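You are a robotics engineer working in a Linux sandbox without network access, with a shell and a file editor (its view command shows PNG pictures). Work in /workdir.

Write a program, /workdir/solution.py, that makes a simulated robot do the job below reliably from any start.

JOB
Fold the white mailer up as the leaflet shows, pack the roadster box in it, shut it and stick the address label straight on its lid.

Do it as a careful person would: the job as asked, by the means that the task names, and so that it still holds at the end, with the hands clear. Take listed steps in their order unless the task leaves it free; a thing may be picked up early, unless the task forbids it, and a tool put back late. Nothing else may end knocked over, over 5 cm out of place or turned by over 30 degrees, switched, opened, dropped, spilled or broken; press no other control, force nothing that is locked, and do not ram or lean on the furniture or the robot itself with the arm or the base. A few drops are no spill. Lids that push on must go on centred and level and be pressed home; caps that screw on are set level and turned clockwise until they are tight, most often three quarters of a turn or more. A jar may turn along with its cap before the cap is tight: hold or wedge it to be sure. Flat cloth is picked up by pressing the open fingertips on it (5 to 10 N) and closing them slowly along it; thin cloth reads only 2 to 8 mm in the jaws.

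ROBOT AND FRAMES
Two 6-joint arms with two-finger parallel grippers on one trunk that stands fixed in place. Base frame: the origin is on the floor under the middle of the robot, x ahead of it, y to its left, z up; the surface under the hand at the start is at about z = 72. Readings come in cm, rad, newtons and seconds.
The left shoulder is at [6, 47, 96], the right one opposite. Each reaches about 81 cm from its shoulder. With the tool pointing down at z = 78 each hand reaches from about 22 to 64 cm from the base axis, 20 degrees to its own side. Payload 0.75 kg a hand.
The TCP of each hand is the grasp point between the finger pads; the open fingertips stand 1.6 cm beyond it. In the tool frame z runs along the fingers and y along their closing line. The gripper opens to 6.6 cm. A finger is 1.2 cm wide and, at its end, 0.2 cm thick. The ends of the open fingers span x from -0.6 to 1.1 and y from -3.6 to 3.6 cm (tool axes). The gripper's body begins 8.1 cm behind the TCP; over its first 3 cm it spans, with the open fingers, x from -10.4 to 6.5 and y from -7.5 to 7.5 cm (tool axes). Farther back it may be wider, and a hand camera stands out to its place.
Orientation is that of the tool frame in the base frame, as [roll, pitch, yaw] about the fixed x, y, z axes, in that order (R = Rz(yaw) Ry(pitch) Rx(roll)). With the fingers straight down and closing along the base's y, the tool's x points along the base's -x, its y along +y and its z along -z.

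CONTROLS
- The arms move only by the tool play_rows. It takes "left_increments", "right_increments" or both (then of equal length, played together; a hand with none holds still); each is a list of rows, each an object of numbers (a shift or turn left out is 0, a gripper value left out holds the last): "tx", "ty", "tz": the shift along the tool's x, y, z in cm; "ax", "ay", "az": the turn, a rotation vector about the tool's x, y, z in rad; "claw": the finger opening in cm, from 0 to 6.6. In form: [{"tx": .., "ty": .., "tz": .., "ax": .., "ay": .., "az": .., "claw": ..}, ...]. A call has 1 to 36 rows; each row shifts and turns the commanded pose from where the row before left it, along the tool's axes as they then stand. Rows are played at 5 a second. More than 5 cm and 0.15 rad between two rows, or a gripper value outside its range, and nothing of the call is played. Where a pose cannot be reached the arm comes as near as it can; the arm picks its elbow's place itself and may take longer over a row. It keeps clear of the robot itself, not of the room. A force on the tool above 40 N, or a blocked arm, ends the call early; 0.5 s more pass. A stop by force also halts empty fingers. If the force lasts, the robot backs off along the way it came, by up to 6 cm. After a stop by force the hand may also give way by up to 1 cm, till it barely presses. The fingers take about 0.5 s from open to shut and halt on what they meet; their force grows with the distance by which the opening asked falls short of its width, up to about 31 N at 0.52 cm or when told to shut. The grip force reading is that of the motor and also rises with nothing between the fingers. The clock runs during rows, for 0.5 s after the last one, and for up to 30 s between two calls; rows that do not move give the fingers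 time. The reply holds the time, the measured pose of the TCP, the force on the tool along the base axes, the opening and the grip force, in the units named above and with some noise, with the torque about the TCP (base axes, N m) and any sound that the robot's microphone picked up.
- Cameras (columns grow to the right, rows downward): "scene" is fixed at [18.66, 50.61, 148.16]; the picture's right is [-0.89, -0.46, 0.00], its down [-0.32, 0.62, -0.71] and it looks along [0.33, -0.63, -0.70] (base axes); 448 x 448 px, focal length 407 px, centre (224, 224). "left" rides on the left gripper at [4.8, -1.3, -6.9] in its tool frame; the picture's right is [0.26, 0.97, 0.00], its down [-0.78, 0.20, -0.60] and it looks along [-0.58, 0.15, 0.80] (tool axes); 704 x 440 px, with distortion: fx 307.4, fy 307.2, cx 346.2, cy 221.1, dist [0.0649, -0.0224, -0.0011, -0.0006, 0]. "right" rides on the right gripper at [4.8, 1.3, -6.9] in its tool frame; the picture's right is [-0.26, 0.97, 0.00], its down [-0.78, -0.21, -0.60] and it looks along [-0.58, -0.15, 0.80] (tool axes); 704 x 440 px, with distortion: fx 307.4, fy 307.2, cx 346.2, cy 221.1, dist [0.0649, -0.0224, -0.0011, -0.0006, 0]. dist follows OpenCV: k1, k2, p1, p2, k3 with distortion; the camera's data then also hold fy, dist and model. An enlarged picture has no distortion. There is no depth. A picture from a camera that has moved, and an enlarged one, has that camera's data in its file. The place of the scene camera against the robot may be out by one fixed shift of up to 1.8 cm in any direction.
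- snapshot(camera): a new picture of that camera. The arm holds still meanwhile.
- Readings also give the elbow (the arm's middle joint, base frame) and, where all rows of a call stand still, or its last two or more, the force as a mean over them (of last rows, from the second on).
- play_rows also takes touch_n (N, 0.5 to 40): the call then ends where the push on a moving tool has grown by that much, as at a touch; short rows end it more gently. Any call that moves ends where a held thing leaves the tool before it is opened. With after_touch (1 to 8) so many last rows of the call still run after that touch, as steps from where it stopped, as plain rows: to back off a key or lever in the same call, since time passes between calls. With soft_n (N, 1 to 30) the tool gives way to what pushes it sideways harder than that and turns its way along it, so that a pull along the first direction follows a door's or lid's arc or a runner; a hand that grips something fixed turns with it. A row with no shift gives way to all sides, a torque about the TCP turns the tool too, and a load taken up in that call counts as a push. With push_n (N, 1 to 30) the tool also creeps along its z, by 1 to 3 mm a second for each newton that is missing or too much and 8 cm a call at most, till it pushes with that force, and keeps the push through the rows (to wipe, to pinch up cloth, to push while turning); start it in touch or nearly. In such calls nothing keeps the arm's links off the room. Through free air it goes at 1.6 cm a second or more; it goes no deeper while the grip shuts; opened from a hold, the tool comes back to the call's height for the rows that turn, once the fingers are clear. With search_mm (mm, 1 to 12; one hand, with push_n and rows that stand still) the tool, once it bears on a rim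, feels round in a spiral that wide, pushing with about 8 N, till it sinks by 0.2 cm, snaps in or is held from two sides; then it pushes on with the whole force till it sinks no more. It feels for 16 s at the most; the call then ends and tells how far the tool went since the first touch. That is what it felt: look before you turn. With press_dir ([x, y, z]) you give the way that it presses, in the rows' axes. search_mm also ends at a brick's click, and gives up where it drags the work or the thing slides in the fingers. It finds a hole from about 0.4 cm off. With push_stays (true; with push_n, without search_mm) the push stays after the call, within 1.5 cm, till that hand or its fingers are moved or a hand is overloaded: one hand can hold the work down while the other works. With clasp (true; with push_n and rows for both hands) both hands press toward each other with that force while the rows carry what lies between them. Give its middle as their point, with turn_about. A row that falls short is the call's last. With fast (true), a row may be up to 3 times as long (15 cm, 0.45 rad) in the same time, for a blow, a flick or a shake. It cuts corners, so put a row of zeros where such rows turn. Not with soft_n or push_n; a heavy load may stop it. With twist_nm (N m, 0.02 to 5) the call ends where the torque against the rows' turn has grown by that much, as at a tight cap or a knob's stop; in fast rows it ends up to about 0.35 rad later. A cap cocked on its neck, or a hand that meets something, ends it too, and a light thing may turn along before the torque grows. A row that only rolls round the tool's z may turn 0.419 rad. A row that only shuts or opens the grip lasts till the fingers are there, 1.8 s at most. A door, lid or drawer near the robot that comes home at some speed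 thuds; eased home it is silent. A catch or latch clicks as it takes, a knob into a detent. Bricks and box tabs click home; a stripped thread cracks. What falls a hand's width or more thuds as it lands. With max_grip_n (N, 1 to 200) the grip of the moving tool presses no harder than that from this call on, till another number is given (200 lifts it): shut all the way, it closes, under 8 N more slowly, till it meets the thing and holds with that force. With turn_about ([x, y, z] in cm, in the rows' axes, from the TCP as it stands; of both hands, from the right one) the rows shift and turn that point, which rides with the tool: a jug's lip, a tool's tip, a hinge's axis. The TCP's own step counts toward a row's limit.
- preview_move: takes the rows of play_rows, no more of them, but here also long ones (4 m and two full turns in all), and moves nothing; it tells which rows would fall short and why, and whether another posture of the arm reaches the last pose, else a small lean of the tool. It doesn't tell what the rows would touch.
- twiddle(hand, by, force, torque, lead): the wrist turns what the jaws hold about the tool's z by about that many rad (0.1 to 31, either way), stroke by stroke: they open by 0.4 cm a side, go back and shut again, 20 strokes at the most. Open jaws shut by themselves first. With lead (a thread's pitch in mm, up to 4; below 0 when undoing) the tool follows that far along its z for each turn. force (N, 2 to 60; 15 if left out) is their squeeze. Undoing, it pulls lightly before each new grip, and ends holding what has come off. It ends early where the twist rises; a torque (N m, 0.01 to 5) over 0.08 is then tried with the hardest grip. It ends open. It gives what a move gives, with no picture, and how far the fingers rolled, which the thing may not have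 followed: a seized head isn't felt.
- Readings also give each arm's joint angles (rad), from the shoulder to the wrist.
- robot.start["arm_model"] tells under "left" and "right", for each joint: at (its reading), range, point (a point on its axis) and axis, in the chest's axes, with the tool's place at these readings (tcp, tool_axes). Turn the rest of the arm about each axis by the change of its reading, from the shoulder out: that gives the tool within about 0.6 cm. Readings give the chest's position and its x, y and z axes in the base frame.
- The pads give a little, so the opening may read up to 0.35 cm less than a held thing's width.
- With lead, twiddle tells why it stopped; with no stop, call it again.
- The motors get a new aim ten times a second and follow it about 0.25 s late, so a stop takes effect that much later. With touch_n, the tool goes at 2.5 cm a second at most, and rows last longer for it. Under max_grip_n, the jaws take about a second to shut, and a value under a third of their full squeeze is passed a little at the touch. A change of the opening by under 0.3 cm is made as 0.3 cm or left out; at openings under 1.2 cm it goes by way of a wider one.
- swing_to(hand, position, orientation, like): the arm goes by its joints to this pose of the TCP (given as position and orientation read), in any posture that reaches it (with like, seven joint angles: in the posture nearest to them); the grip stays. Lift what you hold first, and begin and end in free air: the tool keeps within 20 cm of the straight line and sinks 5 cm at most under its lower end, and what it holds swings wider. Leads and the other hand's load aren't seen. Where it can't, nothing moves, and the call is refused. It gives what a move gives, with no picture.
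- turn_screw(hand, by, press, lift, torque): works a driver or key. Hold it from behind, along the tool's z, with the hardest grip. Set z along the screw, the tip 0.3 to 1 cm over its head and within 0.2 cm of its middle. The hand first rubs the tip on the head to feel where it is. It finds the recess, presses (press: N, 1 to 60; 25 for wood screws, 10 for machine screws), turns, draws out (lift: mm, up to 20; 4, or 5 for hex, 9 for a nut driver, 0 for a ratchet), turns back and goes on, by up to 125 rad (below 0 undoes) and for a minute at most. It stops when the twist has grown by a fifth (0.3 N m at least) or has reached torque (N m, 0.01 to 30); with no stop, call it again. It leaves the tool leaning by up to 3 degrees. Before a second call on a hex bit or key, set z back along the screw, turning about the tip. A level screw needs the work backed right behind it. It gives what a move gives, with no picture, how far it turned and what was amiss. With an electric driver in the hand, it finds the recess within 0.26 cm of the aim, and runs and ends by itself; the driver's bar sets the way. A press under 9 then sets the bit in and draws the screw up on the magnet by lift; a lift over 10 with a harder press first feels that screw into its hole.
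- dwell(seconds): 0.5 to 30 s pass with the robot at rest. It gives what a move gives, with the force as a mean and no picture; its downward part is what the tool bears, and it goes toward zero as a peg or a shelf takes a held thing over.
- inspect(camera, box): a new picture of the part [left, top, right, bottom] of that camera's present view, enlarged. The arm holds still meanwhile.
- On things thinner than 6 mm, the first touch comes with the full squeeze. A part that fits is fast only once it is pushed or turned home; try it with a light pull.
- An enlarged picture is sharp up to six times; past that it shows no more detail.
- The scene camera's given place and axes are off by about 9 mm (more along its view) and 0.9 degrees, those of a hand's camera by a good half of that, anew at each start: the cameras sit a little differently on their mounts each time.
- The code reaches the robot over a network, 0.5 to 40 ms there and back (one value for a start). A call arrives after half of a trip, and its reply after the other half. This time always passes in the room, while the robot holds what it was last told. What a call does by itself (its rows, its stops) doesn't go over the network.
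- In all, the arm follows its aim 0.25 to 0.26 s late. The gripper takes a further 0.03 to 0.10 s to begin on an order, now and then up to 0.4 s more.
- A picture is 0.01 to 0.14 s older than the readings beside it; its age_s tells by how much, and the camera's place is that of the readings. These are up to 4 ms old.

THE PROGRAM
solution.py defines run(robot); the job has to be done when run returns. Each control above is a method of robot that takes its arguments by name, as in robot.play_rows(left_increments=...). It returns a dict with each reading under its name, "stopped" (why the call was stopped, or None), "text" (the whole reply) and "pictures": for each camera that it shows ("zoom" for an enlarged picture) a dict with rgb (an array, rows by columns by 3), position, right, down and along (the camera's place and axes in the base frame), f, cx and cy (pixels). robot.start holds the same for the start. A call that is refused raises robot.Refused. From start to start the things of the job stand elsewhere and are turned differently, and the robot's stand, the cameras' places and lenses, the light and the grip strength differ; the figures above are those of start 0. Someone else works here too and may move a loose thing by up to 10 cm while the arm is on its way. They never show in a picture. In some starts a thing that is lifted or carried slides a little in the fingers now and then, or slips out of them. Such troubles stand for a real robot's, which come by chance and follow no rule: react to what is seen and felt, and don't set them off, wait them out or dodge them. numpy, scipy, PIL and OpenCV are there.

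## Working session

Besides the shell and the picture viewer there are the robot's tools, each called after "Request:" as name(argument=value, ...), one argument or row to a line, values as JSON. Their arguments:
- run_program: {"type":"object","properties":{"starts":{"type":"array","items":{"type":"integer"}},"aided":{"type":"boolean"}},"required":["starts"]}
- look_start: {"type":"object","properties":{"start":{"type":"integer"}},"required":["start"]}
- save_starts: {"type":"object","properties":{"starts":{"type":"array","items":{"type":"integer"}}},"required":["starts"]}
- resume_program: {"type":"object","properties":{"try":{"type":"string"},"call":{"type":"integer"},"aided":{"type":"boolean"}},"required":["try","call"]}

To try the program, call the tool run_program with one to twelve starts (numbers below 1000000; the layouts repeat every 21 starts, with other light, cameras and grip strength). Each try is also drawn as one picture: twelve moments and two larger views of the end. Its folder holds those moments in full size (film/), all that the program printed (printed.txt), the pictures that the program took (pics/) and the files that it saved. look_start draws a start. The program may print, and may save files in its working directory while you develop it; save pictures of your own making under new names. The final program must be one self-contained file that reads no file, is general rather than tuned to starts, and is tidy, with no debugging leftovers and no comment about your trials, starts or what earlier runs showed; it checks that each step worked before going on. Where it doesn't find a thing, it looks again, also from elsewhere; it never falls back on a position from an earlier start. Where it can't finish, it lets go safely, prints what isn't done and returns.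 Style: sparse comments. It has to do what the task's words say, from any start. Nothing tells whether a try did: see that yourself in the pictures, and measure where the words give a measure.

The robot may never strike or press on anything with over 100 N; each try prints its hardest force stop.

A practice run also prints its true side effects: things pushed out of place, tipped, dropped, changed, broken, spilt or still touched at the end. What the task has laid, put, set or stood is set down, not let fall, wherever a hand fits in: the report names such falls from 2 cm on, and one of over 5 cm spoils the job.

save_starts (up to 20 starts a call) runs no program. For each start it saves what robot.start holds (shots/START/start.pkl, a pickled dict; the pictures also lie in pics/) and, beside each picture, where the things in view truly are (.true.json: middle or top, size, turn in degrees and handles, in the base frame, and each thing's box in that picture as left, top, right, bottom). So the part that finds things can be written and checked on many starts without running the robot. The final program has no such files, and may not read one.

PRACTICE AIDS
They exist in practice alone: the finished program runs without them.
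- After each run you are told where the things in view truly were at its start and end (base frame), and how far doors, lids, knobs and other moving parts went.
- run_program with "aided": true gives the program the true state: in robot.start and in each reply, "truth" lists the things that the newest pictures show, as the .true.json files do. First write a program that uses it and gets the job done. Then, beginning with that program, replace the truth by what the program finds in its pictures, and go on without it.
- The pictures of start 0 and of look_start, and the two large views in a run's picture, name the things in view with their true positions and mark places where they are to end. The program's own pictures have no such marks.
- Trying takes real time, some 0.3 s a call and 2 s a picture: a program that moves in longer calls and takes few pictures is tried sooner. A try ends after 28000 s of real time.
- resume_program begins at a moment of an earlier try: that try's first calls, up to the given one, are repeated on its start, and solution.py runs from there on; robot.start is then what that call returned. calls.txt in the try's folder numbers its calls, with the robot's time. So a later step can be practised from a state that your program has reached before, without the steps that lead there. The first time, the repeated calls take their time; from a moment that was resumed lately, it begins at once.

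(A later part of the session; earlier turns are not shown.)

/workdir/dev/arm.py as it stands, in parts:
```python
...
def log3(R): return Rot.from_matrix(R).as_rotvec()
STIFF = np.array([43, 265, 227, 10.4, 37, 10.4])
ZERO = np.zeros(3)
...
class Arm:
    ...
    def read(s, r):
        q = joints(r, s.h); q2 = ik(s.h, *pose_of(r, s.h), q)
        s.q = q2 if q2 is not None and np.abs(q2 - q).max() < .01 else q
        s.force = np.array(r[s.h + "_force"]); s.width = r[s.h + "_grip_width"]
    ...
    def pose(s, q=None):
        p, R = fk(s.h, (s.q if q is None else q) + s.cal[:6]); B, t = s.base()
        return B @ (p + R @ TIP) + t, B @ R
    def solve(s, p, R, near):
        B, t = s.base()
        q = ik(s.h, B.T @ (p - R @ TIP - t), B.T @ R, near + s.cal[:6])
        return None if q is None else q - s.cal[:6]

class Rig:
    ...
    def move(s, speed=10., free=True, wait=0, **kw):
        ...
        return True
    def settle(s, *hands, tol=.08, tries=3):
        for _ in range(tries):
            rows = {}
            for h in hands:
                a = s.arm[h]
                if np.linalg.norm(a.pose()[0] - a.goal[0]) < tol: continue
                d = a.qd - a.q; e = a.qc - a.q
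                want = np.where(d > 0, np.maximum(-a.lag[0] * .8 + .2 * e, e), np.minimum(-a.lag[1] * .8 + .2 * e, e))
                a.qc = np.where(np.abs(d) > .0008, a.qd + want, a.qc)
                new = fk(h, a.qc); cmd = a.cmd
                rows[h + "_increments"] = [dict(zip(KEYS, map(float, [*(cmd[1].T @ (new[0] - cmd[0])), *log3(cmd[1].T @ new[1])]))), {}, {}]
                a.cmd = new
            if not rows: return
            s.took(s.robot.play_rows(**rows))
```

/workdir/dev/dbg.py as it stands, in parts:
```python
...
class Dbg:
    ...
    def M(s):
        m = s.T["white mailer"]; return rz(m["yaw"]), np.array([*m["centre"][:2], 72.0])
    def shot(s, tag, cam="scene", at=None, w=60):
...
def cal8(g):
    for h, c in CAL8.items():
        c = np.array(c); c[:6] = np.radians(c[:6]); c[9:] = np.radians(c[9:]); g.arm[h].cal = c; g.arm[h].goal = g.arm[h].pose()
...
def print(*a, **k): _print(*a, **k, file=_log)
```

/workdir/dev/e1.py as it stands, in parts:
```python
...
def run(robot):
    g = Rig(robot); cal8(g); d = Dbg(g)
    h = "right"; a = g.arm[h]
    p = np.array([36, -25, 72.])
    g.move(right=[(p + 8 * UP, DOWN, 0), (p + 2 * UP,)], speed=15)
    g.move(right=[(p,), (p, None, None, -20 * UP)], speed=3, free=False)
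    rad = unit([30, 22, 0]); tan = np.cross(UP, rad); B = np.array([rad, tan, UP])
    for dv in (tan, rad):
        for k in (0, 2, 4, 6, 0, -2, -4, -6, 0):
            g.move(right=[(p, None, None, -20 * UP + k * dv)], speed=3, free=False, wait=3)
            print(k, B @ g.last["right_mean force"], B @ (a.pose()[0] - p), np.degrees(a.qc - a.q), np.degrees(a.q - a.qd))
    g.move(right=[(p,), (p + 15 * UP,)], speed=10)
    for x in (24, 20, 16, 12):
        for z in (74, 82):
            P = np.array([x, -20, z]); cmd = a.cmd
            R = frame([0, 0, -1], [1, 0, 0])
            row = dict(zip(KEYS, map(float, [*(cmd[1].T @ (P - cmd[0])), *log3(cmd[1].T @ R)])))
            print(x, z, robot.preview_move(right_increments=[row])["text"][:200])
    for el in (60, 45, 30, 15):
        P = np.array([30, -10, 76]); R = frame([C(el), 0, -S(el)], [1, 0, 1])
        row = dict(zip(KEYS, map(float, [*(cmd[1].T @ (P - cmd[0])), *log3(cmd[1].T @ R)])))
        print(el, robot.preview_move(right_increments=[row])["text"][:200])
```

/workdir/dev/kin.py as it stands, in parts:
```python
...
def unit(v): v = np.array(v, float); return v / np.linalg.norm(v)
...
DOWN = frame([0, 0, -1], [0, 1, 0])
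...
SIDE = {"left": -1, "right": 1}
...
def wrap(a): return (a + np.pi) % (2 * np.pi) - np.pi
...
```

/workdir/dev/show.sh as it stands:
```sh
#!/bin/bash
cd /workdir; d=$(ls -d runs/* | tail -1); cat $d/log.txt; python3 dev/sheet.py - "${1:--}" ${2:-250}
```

View /workdir/runs/002_start8/leaf.png

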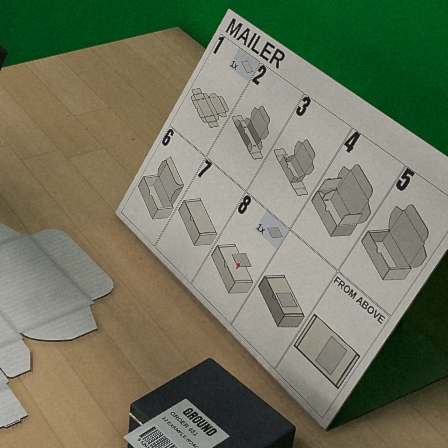

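View /workdir/runs/002_start8/blank.png

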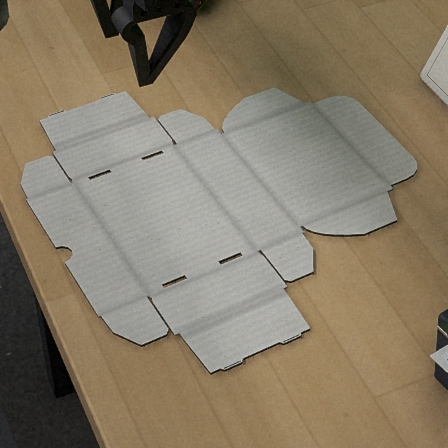

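View /workdir/runs/010_start8/film.png

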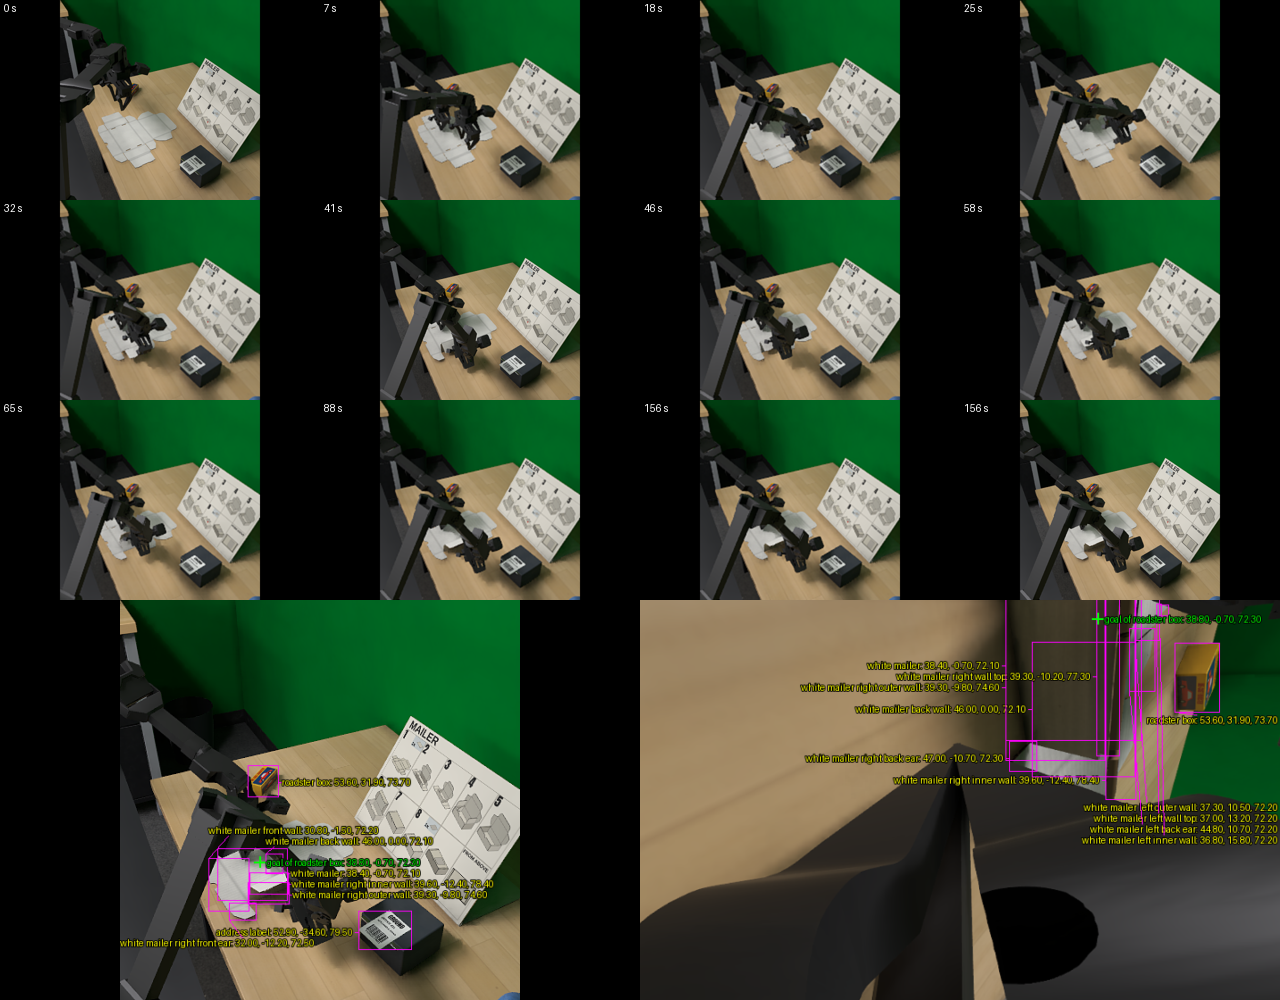

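```bash
cd /workdir/dev; python3 - <<'E'
import re
s=open('arm.py').read()
s=s.replace("STIFF = np.array([43, 265, 227, 10.4, 37, 10.4])","STIFF = np.array([170, 330, 300, 35, 100, 35])\nLIMITS = np.array([[-3.05, -1.82, -.1, -3.05, -1.83, -3.05], [3.05, 1.22, 3.1, 3.05, 2.2, 3.05]])")
s=s.replace('''    def settle(''','''    def posture(s, h, p, R):
        a = s.arm[h]; best = None
        for near in ([0, 0, 0, 0, 1, 0], [0, 0, 0, 1.5, 1, 0], [0, 0, 0, -1.5, 1, 0], [0, 0, 0, 0, -1, 0], [0, 0, 0, 2.5, 1, -2.5], [0, 0, 0, -2.5, 1, 2.5]):
            q = a.solve(p, R, np.array(near, float))
            if q is None: raise RuntimeError(f"{h} cannot reach {p}")
            q[[3, 5]] = wrap(q[[3, 5]])
            cost = np.abs(q[3]) * 1.2 + np.abs(q[5]) * .3 + (q[4] < 0) * 1.0 + 100 * ((q < LIMITS[0] + .15) | (q > LIMITS[1] - .15)).sum()
            if best is None or cost < best[0]: best = cost, q
        return best[1]
    def swing(s, speed=25., **goals):
        paths = {}
        qs = {h: s.posture(h, *g[:2]) for h, g in goals.items()}
        n = max(2, *[int(np.abs(qs[h] - s.arm[h].qd).max() / .07) + 1 for h in goals])
        for h, g in goals.items():
            a = s.arm[h]
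            paths[h] = [(*a.pose(a.qd + (qs[h] - a.qd) * k / n), g[2] if len(g) > 2 else None) for k in range(1, n + 1)]
        return s.move(speed=speed, **paths)
    def settle(''')
open('arm.py','w').write(s)
E
cat > geo.py <<'E'

def C(a): return np.cos(np.radians(a))
def S(a): return np.sin(np.radians(a))
U, V, UP = np.eye(3)
HANDS = {1: "right", -1: "left"}
def tool(back, cam):
    """Tool axes from the way toward the wrist and the side on which the camera rides."""
    z = -unit(back); x = unit(cam - z * (np.dot(cam, z)))
    return np.column_stack([x, np.cross(z, x), z])
def lean(by, az):
    """Tool leaning by so many degrees toward an azimuth (from +u, toward +v), camera underneath."""
    d = np.array([C(az), S(az), 0])
    return tool(S(by) * d + C(by) * UP, d - UP * 1e-3 if by < 80 else -UP)
def mirror(R):
    return np.diag([-1., 1, 1]) @ R @ np.diag([1., -1, 1])
class Side:
    """Mailer coordinates for one hand, mirrored for the left one."""
    def __init__(s, M, sign): s.R, s.t = M; s.sign = sign; s.h = HANDS[sign]; s.m = np.array([sign, 1, 1.])
    def __call__(s, p, R=None, claw=None, f=ZERO):
        if R is not None: R = s.R @ (R if s.sign > 0 else mirror(R))
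        return s.R @ (s.m * p) + s.t, R, claw, s.R @ (s.m * f)
def tipat(p, R, w, side):
    """Where the middle between the tips has to be for the finger on that side to have its tip at p."""
    y = R[:, 1] * np.sign(R[:, 1] @ side)
    return np.array(p, float) - y * w / 2
def low(R):
    """How far the lowest corner of a fingertip lies under its middle."""
    return .6 * abs(R[2, 0])
E
cat >> dbg.py <<'E'
def _box(lo, hi, st=1.5):
    ax = [np.linspace(a, b, max(2, int((b - a) / st) + 2)) for a, b in zip(lo, hi)]
    return np.stack(np.meshgrid(*ax), -1).reshape(-1, 3)
BODY = np.vstack([_box([-3.2, -7.5, -12.7], [3.2, 7.5, -8.3]), _box([3, -3, -11], [6.3, 3, -7.5]), _box([-11.2, -2.5, -14.7], [-3, 2.5, -10.7]), _box([-3.5, -3.5, -23], [3.5, 3.5, -12.7])])
def cloud(p, R, w):
    f = [[sx * min(.6 + .33 * s_, 2.7), sy * (w / 2 + t * min(.2 + .42 * s_, 2.5)), -s_] for s_ in np.arange(0, 8.4, .7) for sx in (-1, 0, 1) for sy in (-1, 1) for t in (0, 1)]
    return np.vstack([BODY, f]) @ R.T + p
def gap(g, h, path):
    from scipy.spatial import cKDTree
    o = g.arm["left" if h == "right" else "right"]; T = cKDTree(cloud(*o.goal, o.claw)); a = g.arm[h]; R, c = a.goal[1], a.claw; d = []; z = []; q = a.qd; Q = []
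    for w in path:
        R = R if len(w) < 2 or w[1] is None else w[1]; c = c if len(w) < 3 or w[2] is None else w[2]
        P = cloud(w[0], R, c); d.append(T.query(P)[0].min()); z.append(P[:len(BODY), 2].min() - 72); q = a.solve(w[0], R, q); Q.append(q)
        if q is None: return f"unreachable {w[0]}"
    Q = np.array(Q)
    return f"gap {min(d):.1f} body z {min(z):.1f} q4..6 {Q[:, 3:].min(0).round(1)} {Q[:, 3:].max(0).round(1)}"
E
cat > e2.py <<'E'
def home(g, *hands):
    g.swing(**{h: (np.array([33, -24 * SIDE[h], 93.]), DOWN) for h in hands})
def approach(g, m, p, R, w, back=5):
    h = m.h; a = g.arm[h]
    p = np.array(p, float); hi = p - R[:, 2] * back; hi2 = hi + UP * 8
    g.swing(**{h: m(hi2, R, w)})
    g.move(**{h: [m(hi), m(p)]}, speed=12)
def hold(g, m, u, v, by=40, az=0, force=22):
    R = lean(by, az); p = np.array([u, v, .28 + low(R)])
    approach(g, m, p + UP, R, 6.6)
    g.move(**{m.h: [m(p), m(p, f=-force * UP)]}, speed=4, free=False)
def leave(g, h, by=6, up=10):
    p, R = g.arm[h].goal
    g.move(**{h: [(p,), (p - R[:, 2] * by,), (p - R[:, 2] * by + up * UP,)]}, speed=15)
def run(robot):
    g = Rig(robot); cal8(g); d = Dbg(g)
    home(g, "left", "right"); d.shot("start")
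    L, Rt = Side(d.M(), -1), Side(d.M(), 1)
    hold(g, L, 3, 3.5, 42, 0); d.at("left", "hold")
    # front wall
    m = Rt; h = m.h; R = tool([0, -S(15), C(15)], -U); w = 6.6
    def at(r, a, off=0): return tipat(np.array([3, -5.26, .14]) + r * np.array([0, -C(a), S(a)]) + off * np.array([0, -S(a), -C(a)]), R, w, -V)
    approach(g, m, at(5.4, 0) + UP, R, w)
    g.move(**{h: [m(at(5.4, 0, .1)), m(at(5.4, 0, .1), f=-3 * UP)]}, speed=3, free=False); d.at(h, "land")
    g.move(**{h: [m(at(4.74, 0, .1), f=-2 * UP), m(at(4.74, 0, .1), f=7 * V - UP)]}, speed=2, free=False); d.at(h, "push")
    arc = lambda a: m(at(4.74, a, .1), f=7 * np.array([0, C(a), -S(a) * .5]))
    print(gap(g, h, [arc(a) for a in (0, 45, 90, 140)]))
    g.move(**{h: [arc(a) for a in (3, 6, 10, 15, 20)]}, speed=2, free=False); d.shot("20"); d.at(h)
    g.move(**{h: [arc(a) for a in (25, 30, 35, 40, 45)]}, speed=3, free=False); d.shot("45"); d.at(h)
    g.move(**{h: [m(at(r, a, .14)) for r, a in ((4.1, 58), (3.6, 75), (3.4, 90))]}, speed=4, free=False); d.shot("90"); d.at(h)
    g.move(**{h: [m(at(3.4, a, .2)) for a in (105, 120, 135, 142)]}, speed=4, free=False); d.shot("140"); d.at(h)
    g.move(**{h: [m(at(3.4, a, .2)) for a in (120, 100, 80)] + [m(at(4, 60, .2)), m(at(4, 60, .2) + 8 * UP)]}, speed=8); home(g, h); d.shot("free")
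    # back wall
    R = tool([S(42), S(12), C(42)], U)
    def at(u, r, a, off=0): return tipat(np.array([u, 5.26, .14]) + r * np.array([0, C(a), S(a)]) + off * np.array([0, S(a), -C(a)]), R, w, V) - R[:, 0] * .6
    approach(g, m, at(10.2, 5.1, 0) + UP, R, w)
    g.move(**{h: [m(at(10.2, 5.1, 0, .1)), m(at(10.2, 5.1, 0, .1), f=-3 * UP)]}, speed=3, free=False); d.at(h, "land")
    g.move(**{h: [m(at(10.2, 4.4, 0, .1), f=-2 * UP), m(at(10.2, 4.4, 0, .1), f=-7 * V - UP)]}, speed=2, free=False); d.at(h, "push"); d.shot("push")
    arc = lambda a: m(at(10.2, 4.4, a, .1), f=7 * np.array([0, -C(a), -S(a) * .5]))
    print(gap(g, h, [arc(a) for a in (0, 45, 90, 140)]))
    g.move(**{h: [arc(a) for a in (3, 6, 10, 15, 20)]}, speed=2, free=False); d.shot("20"); d.at(h)
    g.move(**{h: [arc(a) for a in (25, 30, 35, 40, 45)]}, speed=3, free=False); d.shot("45"); d.at(h)
    g.move(**{h: [m(at(u, r, a, .14)) for u, r, a in ((9.3, 3.9, 55), (8.3, 3.4, 70), (7.8, 3.2, 85))]}, speed=4, free=False); d.shot("85"); d.at(h)
    leave(g, h); d.shot("free")
E
cat > mk.sh <<'E'
#!/bin/bash
cd /workdir/dev; cat kin.py arm.py geo.py dbg.py "$@" > ../solution.py; python3 -m py_compile ../solution.py
E
chmod +x mk.sh; ./mk.sh e2.py; cat sheet.py
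```

```text
import sys,glob
from PIL import Image
runs=sorted(glob.glob('/workdir/runs/*'))
d=runs[-1] if len(sys.argv)<2 or sys.argv[1]=='-' else glob.glob(f'/workdir/runs/{int(sys.argv[1]):03d}_*')[0]
fs=sorted(glob.glob(d+'/d[0-9]*.png'))
if len(sys.argv)>2 and sys.argv[2]!='-': fs=[fs[i] for i in eval('list('+sys.argv[2]+')') if i<len(fs)]
H=int(sys.argv[3]) if len(sys.argv)>3 else 300
ims=[Image.open(f) for f in fs]; ims=[i.resize((int(i.width*H/i.height),H),Image.LANCZOS) for i in ims]
x=y=0;pos=[]
for i in ims:
    if x+i.width>1500: x=0;y+=H
    pos.append((x,y));x+=i.width
W=Image.new('RGB',(max(p[0]+i.width for p,i in zip(pos,ims)),y+H))
for p,i in zip(pos,ims): W.paste(i,p)
W.save('/workdir/v/a.png'); print(d,W.size)
```

Request:
run_program(
  starts=[8],
  aided=true,
)

```text
start 8: the program ran to its end; ended at 61 s after 33 calls; force stops 0; side effects: parcel is still touched; parcel back is still touched; picture: runs/012_start8/film.png
truly, at the start (base frame, cm): white mailer middle [37.9, -1.5, 72.1], turned -85.0 degrees; roadster box middle [53.6, 31.9, 73.7], turned 41.0 degrees; white mailer inside top [38.3, -1.5, 72.3], turned -85.0 degrees; address label middle [52.9, -34.6, 79.5], turned -79.0 degrees; white mailer left outer wall middle [36.9, 9.7, 72.1], turned to -0.0 degrees (shut 90.0, open 0.0); white mailer left wall top middle [36.6, 12.4, 72.1], turned to 0.0 degrees (shut 90.0, open 0.0); white mailer left front ear middle [29.4, 8.5, 72.1], turned to -0.0 degrees (shut 90.0, open 0.0); white mailer left inner wall middle [36.4, 15.1, 72.1], turned to 0.0 degrees (shut 90.0, open 0.0); white mailer left back ear middle [44.4, 9.9, 72.1], turned to 0.0 degrees (shut 90.0, open 0.0); white mailer right front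 ear middle [31.3, -12.9, 72.1], turned to -0.0 degrees (shut 90.0, open 0.0); white mailer front wall middle [30.3, -2.2, 72.1], turned to 0.0 degrees (shut 90.0, open 0.0); white mailer right outer wall middle [38.9, -12.7, 72.1], turned to -0.0 degrees (shut 90.0, open 0.0); white mailer right wall top middle [39.1, -15.4, 72.1], turned to 0.0 degrees (shut 90.0, open 0.0); white mailer right inner wall middle [39.4, -18.1, 72.1], turned to 0.0 degrees (shut 90.0, open 0.0); white mailer back wall middle [45.5, -0.8, 72.1], turned to -0.0 degrees (shut 90.0, open 0.0); white mailer left lid wing middle [52.2, 9.2, 72.1], turned to 0.0 degrees (shut 90.0, open 0.0)
truly, at the end (base frame, cm): white mailer middle [37.8, -1.5, 72.1], turned -86.0 degrees; roadster box middle [53.6, 31.9, 73.7], turned 41.0 degrees; white mailer inside top [38.2, -1.5, 72.3], turned -86.0 degrees; address label middle [52.9, -34.6, 79.5], turned -79.0 degrees; white mailer back wall middle [45.4, -1.0, 72.1], turned to 0.0 degrees (shut 90.0, open 0.0); white mailer left back ear middle [44.5, 9.8, 72.2], turned to 0.0 degrees (shut 90.0, open 0.0); white mailer left outer wall middle [37.0, 9.7, 72.2], turned to 0.1 degrees (shut 90.0, open 0.0); white mailer left wall top middle [36.8, 12.4, 72.2], turned to -0.0 degrees (shut 90.0, open 0.0); white mailer front wall middle [30.2, -2.1, 72.2], turned to 0.2 degrees (shut 90.0, open 0.0); white mailer lid middle [52.9, -0.4, 72.2], turned to 0.1 degrees (shut 90.0, open 0.0); white mailer left lid wing middle [52.3, 9.0, 72.2], turned to 0.0 degrees (shut 90.0, open 0.0); white mailer left front ear middle [29.5, 8.7, 72.2], turned to 0.0 degrees (shut 90.0, open 0.0); white mailer left inner wall middle [36.6, 15.1, 72.2], turned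 to -0.0 degrees (shut 90.0, open 0.0); white mailer right back ear middle [46.0, -11.7, 72.1], turned to 0.0 degrees (shut 90.0, open 0.0); white mailer right outer wall middle [38.6, -12.7, 72.2], turned to 0.3 degrees (shut 90.0, open 0.0); white mailer right lid wing middle [53.7, -9.8, 72.2], turned to 0.1 degrees (shut 90.0, open 0.0)
truly, parts that move: white mailer left outer wall turns from 90 (shut) to 0 (open) degrees: -0 at the start, -0 to 0.1 on the way, 0.1 at the end; white mailer left wall top turns from 90 (shut) to 0 (open) degrees: 0 at the start, 0 to 0 on the way, -0 at the end; white mailer left front ear turns from 90 (shut) to 0 (open) degrees: -0 at the start, -0 to -0 on the way, 0 at the end; white mailer left inner wall turns from 90 (shut) to 0 (open) degrees: 0 at the start, 0 to 0 on the way, -0 at the end; white mailer left back ear turns from 90 (shut) to 0 (open) degrees: 0 at the start, 0 to 0 on the way, 0 at the end; white mailer right front ear turns from 90 (shut) to 0 (open) degrees: -0 at the start, -0 to -0 on the way, -0 at the end; white mailer front wall turns from 90 (shut) to 0 (open) degrees: 0 at the start, 0 to 0.2 on the way, 0.2 at the end; white mailer right outer wall turns from 90 (shut) to 0 (open) degrees: -0 at the start, -0 to 0.3 on the way, 0.3 at the end
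```

```bash
/workdir/dev/show.sh
```

```text
[0] start:  M=[37.9, -1.5, 72.1] -85.0 t0
    hold l tip [-2.98  3.62  0.7 ] err [0.02 0.12 0.02] F [ 3.3  1.  19.6] w 6.58
    land r tip [ 3.04 -7.15  1.02] err [0.04 0.33 0.13] F [ 6.4 -4.   6.7] w 6.61
    push r tip [ 3.07 -6.79  1.  ] err [0.07 0.02 0.11] F [  4.6 -12.7   6.9] w 6.61
gap 0.7 body z 7.0 q4..6 [-0.4  0.7  2.7] [-0.3  0.8  2.9]
[1] 20:  M=[38.0, -1.5, 72.1] -84.0 t0
     r tip [ 3.43 -5.92  2.29] err [ 0.56  0.79 -0.23] F [ 0.8 -0.8 -2.9] w 6.61
[2] 45:  M=[38.0, -1.5, 72.1] -84.0 t0
     r tip [ 3.44 -5.06  3.82] err [ 0.55  0.58 -0.45] F [ 0.4 -0.7 -2.9] w 6.61
[3] 90:  M=[38.0, -1.5, 72.1] -84.0 t0
     r tip [ 2.97 -2.48  4.37] err [ 0.02 -0.11 -0.02] F [ 6.3 -3.2  0.8] w 6.61
[4] 140:  M=[38.0, -1.5, 72.1] -84.0 t0
     r tip [2.88 0.29 3.22] err [-0.12 -0.04 -0.03] F [ 4.9 -4.8  1.7] w 6.61
[5] free:  M=[38.0, -1.5, 72.1] -84.0 t0
    land r tip [9.68 7.08 1.48] err [-0.18  0.07  0.17] F [ 5.1 -8.7  7.7] w 6.54
    push r tip [9.78 6.5  1.48] err [-0.07  0.19  0.17] F [-1.6 11.2 -1.3] w 6.61
[6] push:  M=[38.0, -1.5, 72.1] -84.0 t0
gap 10.4 body z 2.0 q4..6 [ 0.9  0.9 -1.8] [ 1.   1.  -1.6]
[7] 20:  M=[37.8, -1.5, 72.1] -86.0 t0
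     r tip [9.41 5.44 1.9 ] err [-0.23 -1.18 -0.92] F [-2.   5.5 -4.1] w 6.61
[8] 45:  M=[37.8, -1.5, 72.1] -86.0 t0
     r tip [9.66 4.68 3.37] err [ 0.   -0.95 -1.08] F [-2.2  6.9 -3.3] w 6.61
[9] 85:  M=[37.8, -1.5, 72.1] -86.0 t0
     r tip [7.43 2.83 4.12] err [ 0.12 -0.   -0.47] F [-3.   6.7 -4.3] w 6.61
[10] free:  M=[37.8, -1.5, 72.1] -86.0 t0
/workdir/runs/012_start8 (1500, 500)
```

```bash
cd /workdir/dev; python3 - <<'E'
s=open('e2.py').read()
i=s.index("def run(robot)")
open('ops0.py','w').write(s[:i])
open('e3.py','w').write('''
def run(robot):
    g = Rig(robot); cal8(g); d = Dbg(g)
    home(g, "left", "right"); d.shot("start")
    L, Rt = Side(d.M(), -1), Side(d.M(), 1)
    hold(g, L, 3, 5.5, 42, 0); d.at("left", "hold")
    m = Rt; h = m.h; w = 6.6
    for tilt, F in ((15, 8), (8, 8), (22, 8)):
        R = tool([0, -S(tilt), C(tilt)], -U)
        def at(r, a, off=0): return tipat(np.array([3, -5.26, .14]) + r * np.array([0, -C(a), S(a)]) + off * np.array([0, -S(a), -C(a)]), R, w, -V)
        def rep(tag):
            a = g.arm[h]; p, Q = a.pose(); y = Q[:, 1] * np.sign(Q[:, 1] @ (m.R @ -V))
            print("   ", tag, m.R.T @ (p + y * a.width / 2 - m.t), (m.R.T @ a.force).round(1), np.degrees(a.qc - a.q))
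        approach(g, m, at(5.6, 0) + UP, R, w)
        for f in (0, 4, 8, 12):
            g.move(**{h: [m(at(5.6, 0, .14), f=-f * UP)]}, speed=3, free=False); rep(f"land {f}")
        g.move(**{h: [m(at(4.74, 0, .14), f=-5 * UP), m(at(4.74, 0, .14), f=F * V - 5 * UP)]}, speed=2, free=False); rep("push")
        arc = lambda a: m(at(4.74, a, .14), f=F * np.array([0, C(a), -S(a) * .5]))
        for a in (0, 2, 4, 6, 9, 12, 16, 22):
            g.move(**{h: [arc(a)]}, speed=1, free=False); rep(f"arc {a}")
            if a in (4, 9, 22): d.shot(f"{tilt} {a}", at=m([3, -10, 0])[0], w=30)
        leave(g, h, 3, 3)
''')
E
./mk.sh ops0.py e3.py
```

```text
(no output)
```

Request:
run_program(
  starts=[8],
  aided=true,
)

```text
start 8: the program ran to its end; ended at 79 s after 63 calls; force stops 0; side effects: parcel is still touched; parcel back is still touched; picture: runs/013_start8/film.png
truly, at the start (base frame, cm): white mailer middle [37.9, -1.5, 72.1], turned -85.0 degrees; roadster box middle [53.6, 31.9, 73.7], turned 41.0 degrees; white mailer inside top [38.3, -1.5, 72.3], turned -85.0 degrees; address label middle [52.9, -34.6, 79.5], turned -79.0 degrees; white mailer left outer wall middle [36.9, 9.7, 72.1], turned to -0.0 degrees (shut 90.0, open 0.0); white mailer left wall top middle [36.6, 12.4, 72.1], turned to 0.0 degrees (shut 90.0, open 0.0); white mailer left front ear middle [29.4, 8.5, 72.1], turned to -0.0 degrees (shut 90.0, open 0.0); white mailer left inner wall middle [36.4, 15.1, 72.1], turned to 0.0 degrees (shut 90.0, open 0.0); white mailer left back ear middle [44.4, 9.9, 72.1], turned to 0.0 degrees (shut 90.0, open 0.0); white mailer right front ear middle [31.3, -12.9, 72.1], turned to -0.0 degrees (shut 90.0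, open 0.0); white mailer front wall middle [30.3, -2.2, 72.1], turned to 0.0 degrees (shut 90.0, open 0.0); white mailer right outer wall middle [38.9, -12.7, 72.1], turned to -0.0 degrees (shut 90.0, open 0.0); white mailer right wall top middle [39.1, -15.4, 72.1], turned to 0.0 degrees (shut 90.0, open 0.0); white mailer right inner wall middle [39.4, -18.1, 72.1], turned to 0.0 degrees (shut 90.0, open 0.0); white mailer back wall middle [45.5, -0.8, 72.1], turned to -0.0 degrees (shut 90.0, open 0.0); white mailer left lid wing middle [52.2, 9.2, 72.1], turned to 0.0 degrees (shut 90.0, open 0.0)
truly, at the end (base frame, cm): white mailer middle [38.2, -1.6, 72.1], turned -83.0 degrees; roadster box middle [53.6, 31.9, 73.7], turned 41.0 degrees; white mailer inside top [38.6, -1.5, 72.3], turned -83.0 degrees; address label middle [52.9, -34.6, 79.5], turned -79.0 degrees; white mailer back wall middle [45.9, -0.7, 72.1], turned to -0.0 degrees (shut 90.0, open 0.0); white mailer left back ear middle [44.5, 9.9, 72.2], turned to 0.1 degrees (shut 90.0, open 0.0); white mailer left outer wall middle [37.0, 9.6, 72.2], turned to 0.0 degrees (shut 90.0, open 0.0); white mailer front wall middle [30.7, -2.5, 72.2], turned to 0.9 degrees (shut 90.0, open 0.0); white mailer lid middle [53.3, 0.1, 72.2], turned to 0.0 degrees (shut 90.0, open 0.0); white mailer left lid wing middle [52.3, 9.5, 72.2], turned to 0.1 degrees (shut 90.0, open 0.0); white mailer left wall top middle [36.6, 12.3, 72.2], turned to -0.0 degrees (shut 90.0, open 0.0); white mailer right front ear middle [32.0, -13.1, 72.2], turned to -0.0 degrees (shut 90.0, open 0.0); white mailer left inner wall middle [36.3, 15.0, 72.2], turned to -0.0 degrees (shut 90.0, open 0.0); white mailer left front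 ear middle [29.5, 8.2, 72.2], turned to 0.0 degrees (shut 90.0, open 0.0); white mailer right back ear middle [46.9, -11.4, 72.2], turned to 0.1 degrees (shut 90.0, open 0.0); white mailer right outer wall middle [39.5, -12.8, 72.2], turned to 0.0 degrees (shut 90.0, open 0.0)
truly, parts that move: white mailer left outer wall turns from 90 (shut) to 0 (open) degrees: -0 at the start, -0 to -0 on the way, 0 at the end; white mailer left wall top turns from 90 (shut) to 0 (open) degrees: 0 at the start, 0 to 0 on the way, -0 at the end; white mailer left front ear turns from 90 (shut) to 0 (open) degrees: -0 at the start, -0 to -0 on the way, 0 at the end; white mailer left inner wall turns from 90 (shut) to 0 (open) degrees: 0 at the start, 0 to 0 on the way, -0 at the end; white mailer left back ear turns from 90 (shut) to 0 (open) degrees: 0 at the start, 0 to 0.1 on the way, 0.1 at the end; white mailer right front ear turns from 90 (shut) to 0 (open) degrees: -0 at the start, -0 to -0 on the way, -0 at the end; white mailer front wall turns from 90 (shut) to 0 (open) degrees: 0 at the start, 0 to 8.3 on the way, 0.9 at the end; white mailer right outer wall turns from 90 (shut) to 0 (open) degrees: -0 at the start, -0 to -0 on the way, 0 at the end
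```

```bash
/workdir/dev/show.sh - 300
```

```text
[0] start:  M=[37.9, -1.5, 72.1] -85.0 t0
    hold l tip [-2.9   5.55  0.7 ] err [0.1  0.05 0.01] F [ 0.1 -0.4 21.3] w 6.58
    land 0 [  2.81 -10.53   0.16] [ 4.3 -1.9  2.1] [-0.07  0.75 -0.17  0.48 -0.47 -0.16]
    land 4 [  2.8  -10.52   0.15] [ 2.9 -2.3  8.5] [ 0.06  1.04  0.11  0.19 -0.45  0.36]
    land 8 [  2.8  -10.52   0.15] [ 2.2 -1.6 12.5] [ 0.07  1.37  0.31  0.4  -0.42  0.37]
    land 12 [  2.8  -10.51   0.14] [ 1.9 -3.  15.3] [ 0.03  1.72  0.4   0.83 -0.26  0.06]
    push [  2.99 -10.02   0.14] [  4.  -12.4   8.2] [-1.34  1.1  -0.45 -0.95 -0.49  0.27]
    arc 0 [ 3.01 -9.98  0.15] [  4.7 -12.6   4.3] [-1.32  0.67 -0.64 -1.12 -0.6   0.24]
    arc 2 [ 3.   -9.93  0.17] [ 2.1 -8.7 -0.9] [-1.33 -0.72 -0.33 -0.87 -0.55  0.14]
    arc 4 [ 3.06 -9.87  0.21] [-3.3 -7.2 -3.5] [-1.3  -1.65 -0.21 -0.58 -0.47 -0.05]
[1] 15 4:  M=[38.0, -1.5, 72.1] -84.0 t0
    arc 6 [ 3.09 -9.83  0.23] [-4.1 -6.8 -4. ] [-1.21 -1.83 -0.12 -0.69 -0.32  0.1 ]
    arc 9 [ 3.11 -9.79  0.26] [-3.9 -6.  -5.3] [-1.18 -2.11 -0.1  -0.54 -0.17 -0.37]
[2] 15 9: FW=1 M=[38.1, -1.6, 72.2] -84.0 t0
    arc 12 [ 3.2  -9.75  0.42] [-2.3 -5.9 -4.5] [-1.18 -2.1  -0.37 -0.23 -0.04 -0.81]
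    arc 16 [ 3.22 -9.7   0.65] [-2.7 -6.1 -6.2] [-1.24 -2.18 -0.41  0.07  0.05 -0.97]
    arc 22 [ 3.61 -8.67  1.55] [ 0.1 -0.6 -3. ] [-0.13 -1.61 -0.41  0.35 -0.01 -0.62]
[3] 15 22:  M=[38.2, -1.6, 72.1] -84.0 t0
    land 0 [  2.92 -10.65   0.12] [ 4.2 -3.6  2.3] [ 0.1   0.7  -0.06 -0.21 -0.93  0.8 ]
    land 4 [  2.87 -10.61   0.11] [ 3.5 -2.2 10. ] [ 0.08  1.    0.14  0.   -0.74  0.64]
    land 8 [  2.87 -10.61   0.11] [ 1.6 -2.  15.3] [ 0.08  1.34  0.32  0.12 -0.7   0.63]
    land 12 [  2.87 -10.61   0.1 ] [ 1.4 -1.3 20.4] [ 0.08  1.66  0.51  0.23 -0.66  0.63]
    push [ 3.05 -9.98  0.13] [  6.  -12.7  14.3] [-1.43  1.04 -0.35 -0.46 -0.81  0.04]
    arc 0 [ 3.08 -9.69  0.13] [  8.7 -11.8   4.4] [-1.16  0.42 -0.17 -0.55 -1.09  0.15]
    arc 2 [ 3.07 -9.67  0.13] [ 1.3 -9.2  2. ] [-1.1  -0.89 -0.04 -0.58 -0.76  0.17]
    arc 4 [ 3.08 -9.67  0.15] [-3.2 -6.  -4.1] [-1.1  -2.12  0.07 -0.54 -0.6   0.01]
[4] 8 4:  M=[38.2, -1.6, 72.1] -84.0 t0
    arc 6 [ 3.08 -9.66  0.16] [-6.2 -4.2 -3.7] [-1.09 -2.3   0.12 -0.51 -0.42 -0.03]
    arc 9 [ 3.11 -9.65  0.27] [-4.5 -5.1 -6.5] [-1.12 -2.38 -0.1  -0.3  -0.11 -0.24]
[5] 8 9: FW=2 M=[38.2, -1.6, 72.1] -84.0 t0
    arc 12 [ 3.12 -9.63  0.55] [-2.3 -5.7 -5.2] [-1.13 -2.28 -0.37 -0.3  -0.12 -0.24]
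    arc 16 [ 3.14 -9.61  0.85] [-3.6 -5.8 -6.3] [-1.17 -2.27 -0.36 -0.21 -0.18 -0.32]
    arc 22 [ 3.36 -9.04  1.47] [-0.3 -0.5 -3. ] [-0.68 -1.94 -0.59  0.22  0.12 -0.3 ]
[6] 8 22:  M=[38.2, -1.6, 72.1] -83.0 t0
    land 0 [  3.05 -10.69   0.17] [ 8.  -4.   7.4] [-0.02  0.97 -0.31  0.33  0.8  -0.09]
    land 4 [  3.03 -10.67   0.17] [ 4.6 -2.7 11. ] [ 0.08  1.28 -0.08  0.27  0.64  0.62]
    land 8 [  3.03 -10.67   0.16] [ 5.6 -3.6 14. ] [0.12 1.64 0.05 0.51 0.53 0.54]
    land 12 [  3.03 -10.68   0.16] [ 4.6 -2.1 16.6] [0.15 1.96 0.27 0.62 0.53 0.73]
    push [  3.07 -10.05   0.17] [  6.  -12.4  12.9] [-1.35  1.26 -0.39 -0.59  0.39  0.39]
    arc 0 [ 3.11 -9.65  0.2 ] [  2.5 -10.    4.9] [-1.06  0.66 -0.24 -0.48  0.63  0.05]
    arc 2 [ 3.11 -9.65  0.2 ] [ 1.  -8.1 -0.7] [-1.04 -0.68 -0.05 -0.32  0.31 -0.04]
    arc 4 [ 3.12 -9.65  0.22] [-3.4 -5.1 -4.9] [-1.04 -1.98  0.09 -0.17  0.15 -0.21]
[7] 22 4:  M=[38.2, -1.6, 72.1] -84.0 t0
    arc 6 [ 3.15 -9.64  0.3 ] [-4.  -5.4 -4.6] [-1.03 -2.07  0.16 -0.07  0.09 -0.42]
    arc 9 [ 3.16 -9.65  0.48] [-5.7 -4.5 -4.6] [-1.05 -2.08  0.08  0.06 -0.12 -0.37]
[8] 22 9: FW=4 M=[38.2, -1.6, 72.1] -83.0 t0
    arc 12 [ 3.52 -8.81  1.09] [-1.2  0.3 -3.6] [-0.09 -1.63 -0.02  0.42  0.05 -0.38]
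    arc 16 [ 3.51 -8.71  1.43] [ 0.3  0.1 -3.3] [-0.02 -1.56 -0.37  0.45 -0.09 -0.37]
    arc 22 [ 3.49 -8.58  1.9 ] [ 0.8 -0.9 -5. ] [-0.02 -1.54 -0.36  0.52 -0.15 -0.29]
[9] 22 22: FW=1 M=[38.2, -1.6, 72.1] -83.0 t0
/workdir/runs/013_start8 (1500, 600)
```

View /workdir/v/a.png

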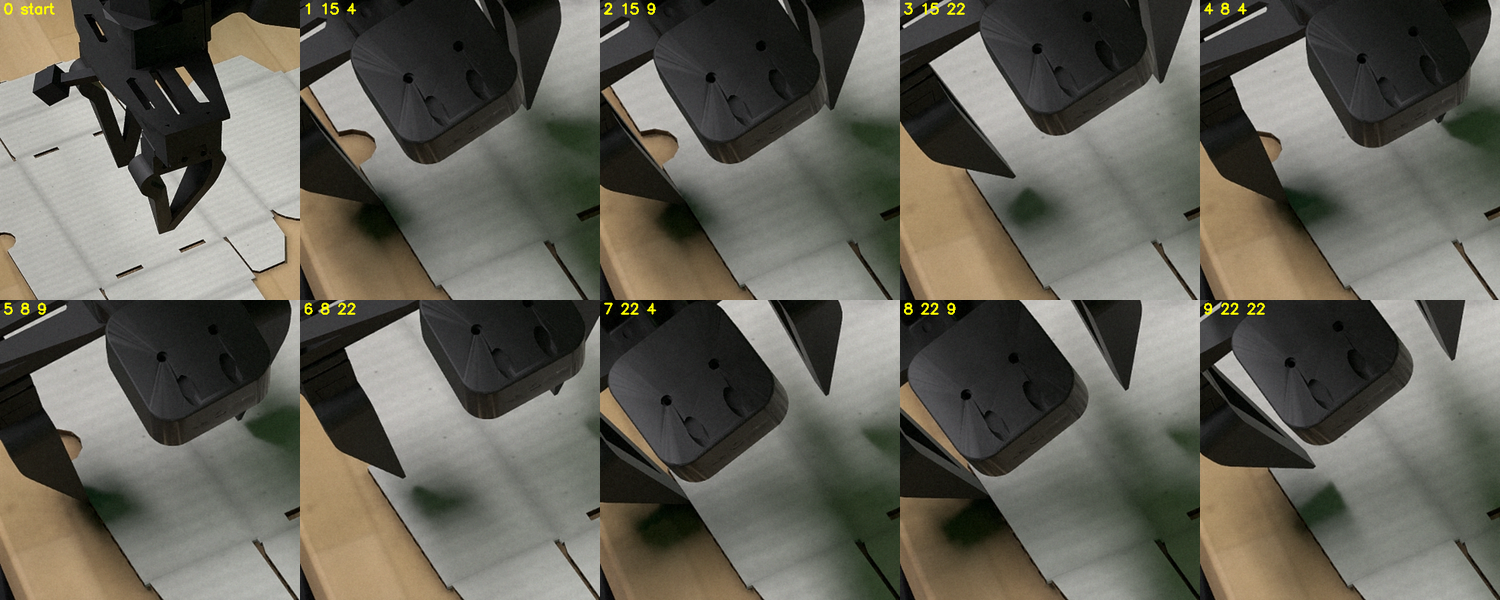

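```bash
cd /workdir/dev; cat > e3.py <<'E'

def run(robot):
    g = Rig(robot); cal8(g); d = Dbg(g)
    home(g, "left", "right"); d.shot("start")
    L, Rt = Side(d.M(), -1), Side(d.M(), 1)
    hold(g, L, -1, 9, 42, 0, 28); d.at("left", "hold")
    m = Rt; h = m.h; w = 6.6
    for tilt, F, u in ((10, 11, 3), (10, 15, 2.2), (4, 15, 3)):
        R = tool([0, -S(tilt), C(tilt)], -U); m = Side(d.M(), 1)
        def at(r, a, off=0): return tipat(np.array([u, -5.26, .14]) + r * np.array([0, -C(a), S(a)]) + off * np.array([0, -S(a), -C(a)]), R, w, -V)
        def rep(tag):
            a = g.arm[h]; p, Q = a.pose(); y = Q[:, 1] * np.sign(Q[:, 1] @ (m.R @ -V))
            print("   ", tag, m.R.T @ (p + y * a.width / 2 - m.t), (m.R.T @ np.array(g.last.get(h + "_mean force", a.force))).round(1), np.degrees(a.qc - a.q), a.width)
        approach(g, m, at(5.5, 0) + UP, R, w)
        g.move(**{h: [m(at(5.5, 0, .14), f=-3 * UP)]}, speed=3, free=False, wait=2); rep(f"land")
        g.move(**{h: [m(at(4.74, 0, .14), f=-2 * UP), m(at(4.74, 0, .14), f=F * V - 2 * UP)]}, speed=2, free=False, wait=3); rep("push")
        arc = lambda a: m(at(4.74, a, .14), f=F * np.array([0, C(a), -S(a) * .5]))
        for a in (3, 7, 12, 18, 25, 35):
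            g.move(**{h: [arc(a)]}, speed=1, free=False, wait=2); rep(f"arc {a}")
            if a in (7, 18, 35): d.shot(f"{tilt} {a}", at=m([3, -10, 0])[0], w=30)
        leave(g, h, 3, 3)
        d.shot("left")
        if d.T["white mailer front wall"]["now"] > 5: break
E
./mk.sh ops0.py e3.py
```

```text
(no output)
```

Request:
run_program(
  starts=[8],
  aided=true,
)

```text
start 8: the program ran to its end; ended at 74 s after 50 calls; force stops 0; side effects: parcel back is still touched; parcel lid is still touched; picture: runs/014_start8/film.png
truly, at the start (base frame, cm): white mailer middle [37.9, -1.5, 72.1], turned -85.0 degrees; roadster box middle [53.6, 31.9, 73.7], turned 41.0 degrees; white mailer inside top [38.3, -1.5, 72.3], turned -85.0 degrees; address label middle [52.9, -34.6, 79.5], turned -79.0 degrees; white mailer left outer wall middle [36.9, 9.7, 72.1], turned to -0.0 degrees (shut 90.0, open 0.0); white mailer left wall top middle [36.6, 12.4, 72.1], turned to 0.0 degrees (shut 90.0, open 0.0); white mailer left front ear middle [29.4, 8.5, 72.1], turned to -0.0 degrees (shut 90.0, open 0.0); white mailer left inner wall middle [36.4, 15.1, 72.1], turned to 0.0 degrees (shut 90.0, open 0.0); white mailer left back ear middle [44.4, 9.9, 72.1], turned to 0.0 degrees (shut 90.0, open 0.0); white mailer right front ear middle [31.3, -12.9, 72.1], turned to -0.0 degrees (shut 90.0, open 0.0); white mailer front wall middle [30.3, -2.2, 72.1], turned to 0.0 degrees (shut 90.0, open 0.0); white mailer right outer wall middle [38.9, -12.7, 72.1], turned to -0.0 degrees (shut 90.0, open 0.0); white mailer right wall top middle [39.1, -15.4, 72.1], turned to 0.0 degrees (shut 90.0, open 0.0); white mailer right inner wall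 middle [39.4, -18.1, 72.1], turned to 0.0 degrees (shut 90.0, open 0.0); white mailer back wall middle [45.5, -0.8, 72.1], turned to -0.0 degrees (shut 90.0, open 0.0); white mailer left lid wing middle [52.2, 9.2, 72.1], turned to 0.0 degrees (shut 90.0, open 0.0)
truly, at the end (base frame, cm): white mailer middle [38.9, -1.2, 72.2], turned -82.0 degrees; roadster box middle [53.6, 31.9, 73.7], turned 41.0 degrees; white mailer inside top [39.2, -1.2, 72.3], turned -82.0 degrees; address label middle [52.9, -34.6, 79.5], turned -79.0 degrees; white mailer back wall middle [46.4, -0.2, 72.1], turned to 0.1 degrees (shut 90.0, open 0.0); white mailer lid middle [53.9, 0.8, 72.1], turned to -0.0 degrees (shut 90.0, open 0.0); white mailer front wall middle [31.3, -2.3, 72.2], turned to 1.1 degrees (shut 90.0, open 0.0); white mailer right back ear middle [47.8, -10.9, 72.2], turned to 0.2 degrees (shut 90.0, open 0.0); white mailer left back ear middle [44.8, 10.4, 72.2], turned to 0.1 degrees (shut 90.0, open 0.0); white mailer right lid wing middle [55.3, -8.5, 72.2], turned to 0.2 degrees (shut 90.0, open 0.0); white mailer left lid wing middle [52.7, 10.2, 72.2], turned to 0.1 degrees (shut 90.0, open 0.0); white mailer right front ear middle [32.9, -12.9, 72.2], turned to -0.0 degrees (shut 90.0, open 0.0); white mailer tuck flap middle [60.9, 1.8, 72.1], turned to 0.0 degrees (shut 90.0, open 0.0); white mailer right outer wall middle [40.4, -12.4, 72.2], turned to 0.8 degrees (shut 90.0, open 0.0); white mailer left outer wall middle [37.3, 9.9, 72.2], turned to 0.8 degrees (shut 90.0, open 0.0); white mailer right wall top middle [40.8, -15.1, 72.2], turned to -0.0 degrees (shut 90.0, open 0.0)
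truly, parts that move: white mailer left outer wall turns from 90 (shut) to 0 (open) degrees: -0 at the start, -0 to 0.8 on the way, 0.8 at the end; white mailer left wall top turns from 90 (shut) to 0 (open) degrees: 0 at the start, 0 to 0 on the way, -0 at the end; white mailer left front ear turns from 90 (shut) to 0 (open) degrees: -0 at the start, -0 to -0 on the way, -0 at the end; white mailer left inner wall turns from 90 (shut) to 0 (open) degrees: 0 at the start, 0 to 0 on the way, 0 at the end; white mailer left back ear turns from 90 (shut) to 0 (open) degrees: 0 at the start, 0 to 0.1 on the way, 0.1 at the end; white mailer right front ear turns from 90 (shut) to 0 (open) degrees: -0 at the start, -0 to -0 on the way, -0 at the end; white mailer front wall turns from 90 (shut) to 0 (open) degrees: 0 at the start, 0 to 1.7 on the way, 1.1 at the end; white mailer right outer wall turns from 90 (shut) to 0 (open) degrees: -0 at the start, -0 to 1 on the way, 0.8 at the end
```

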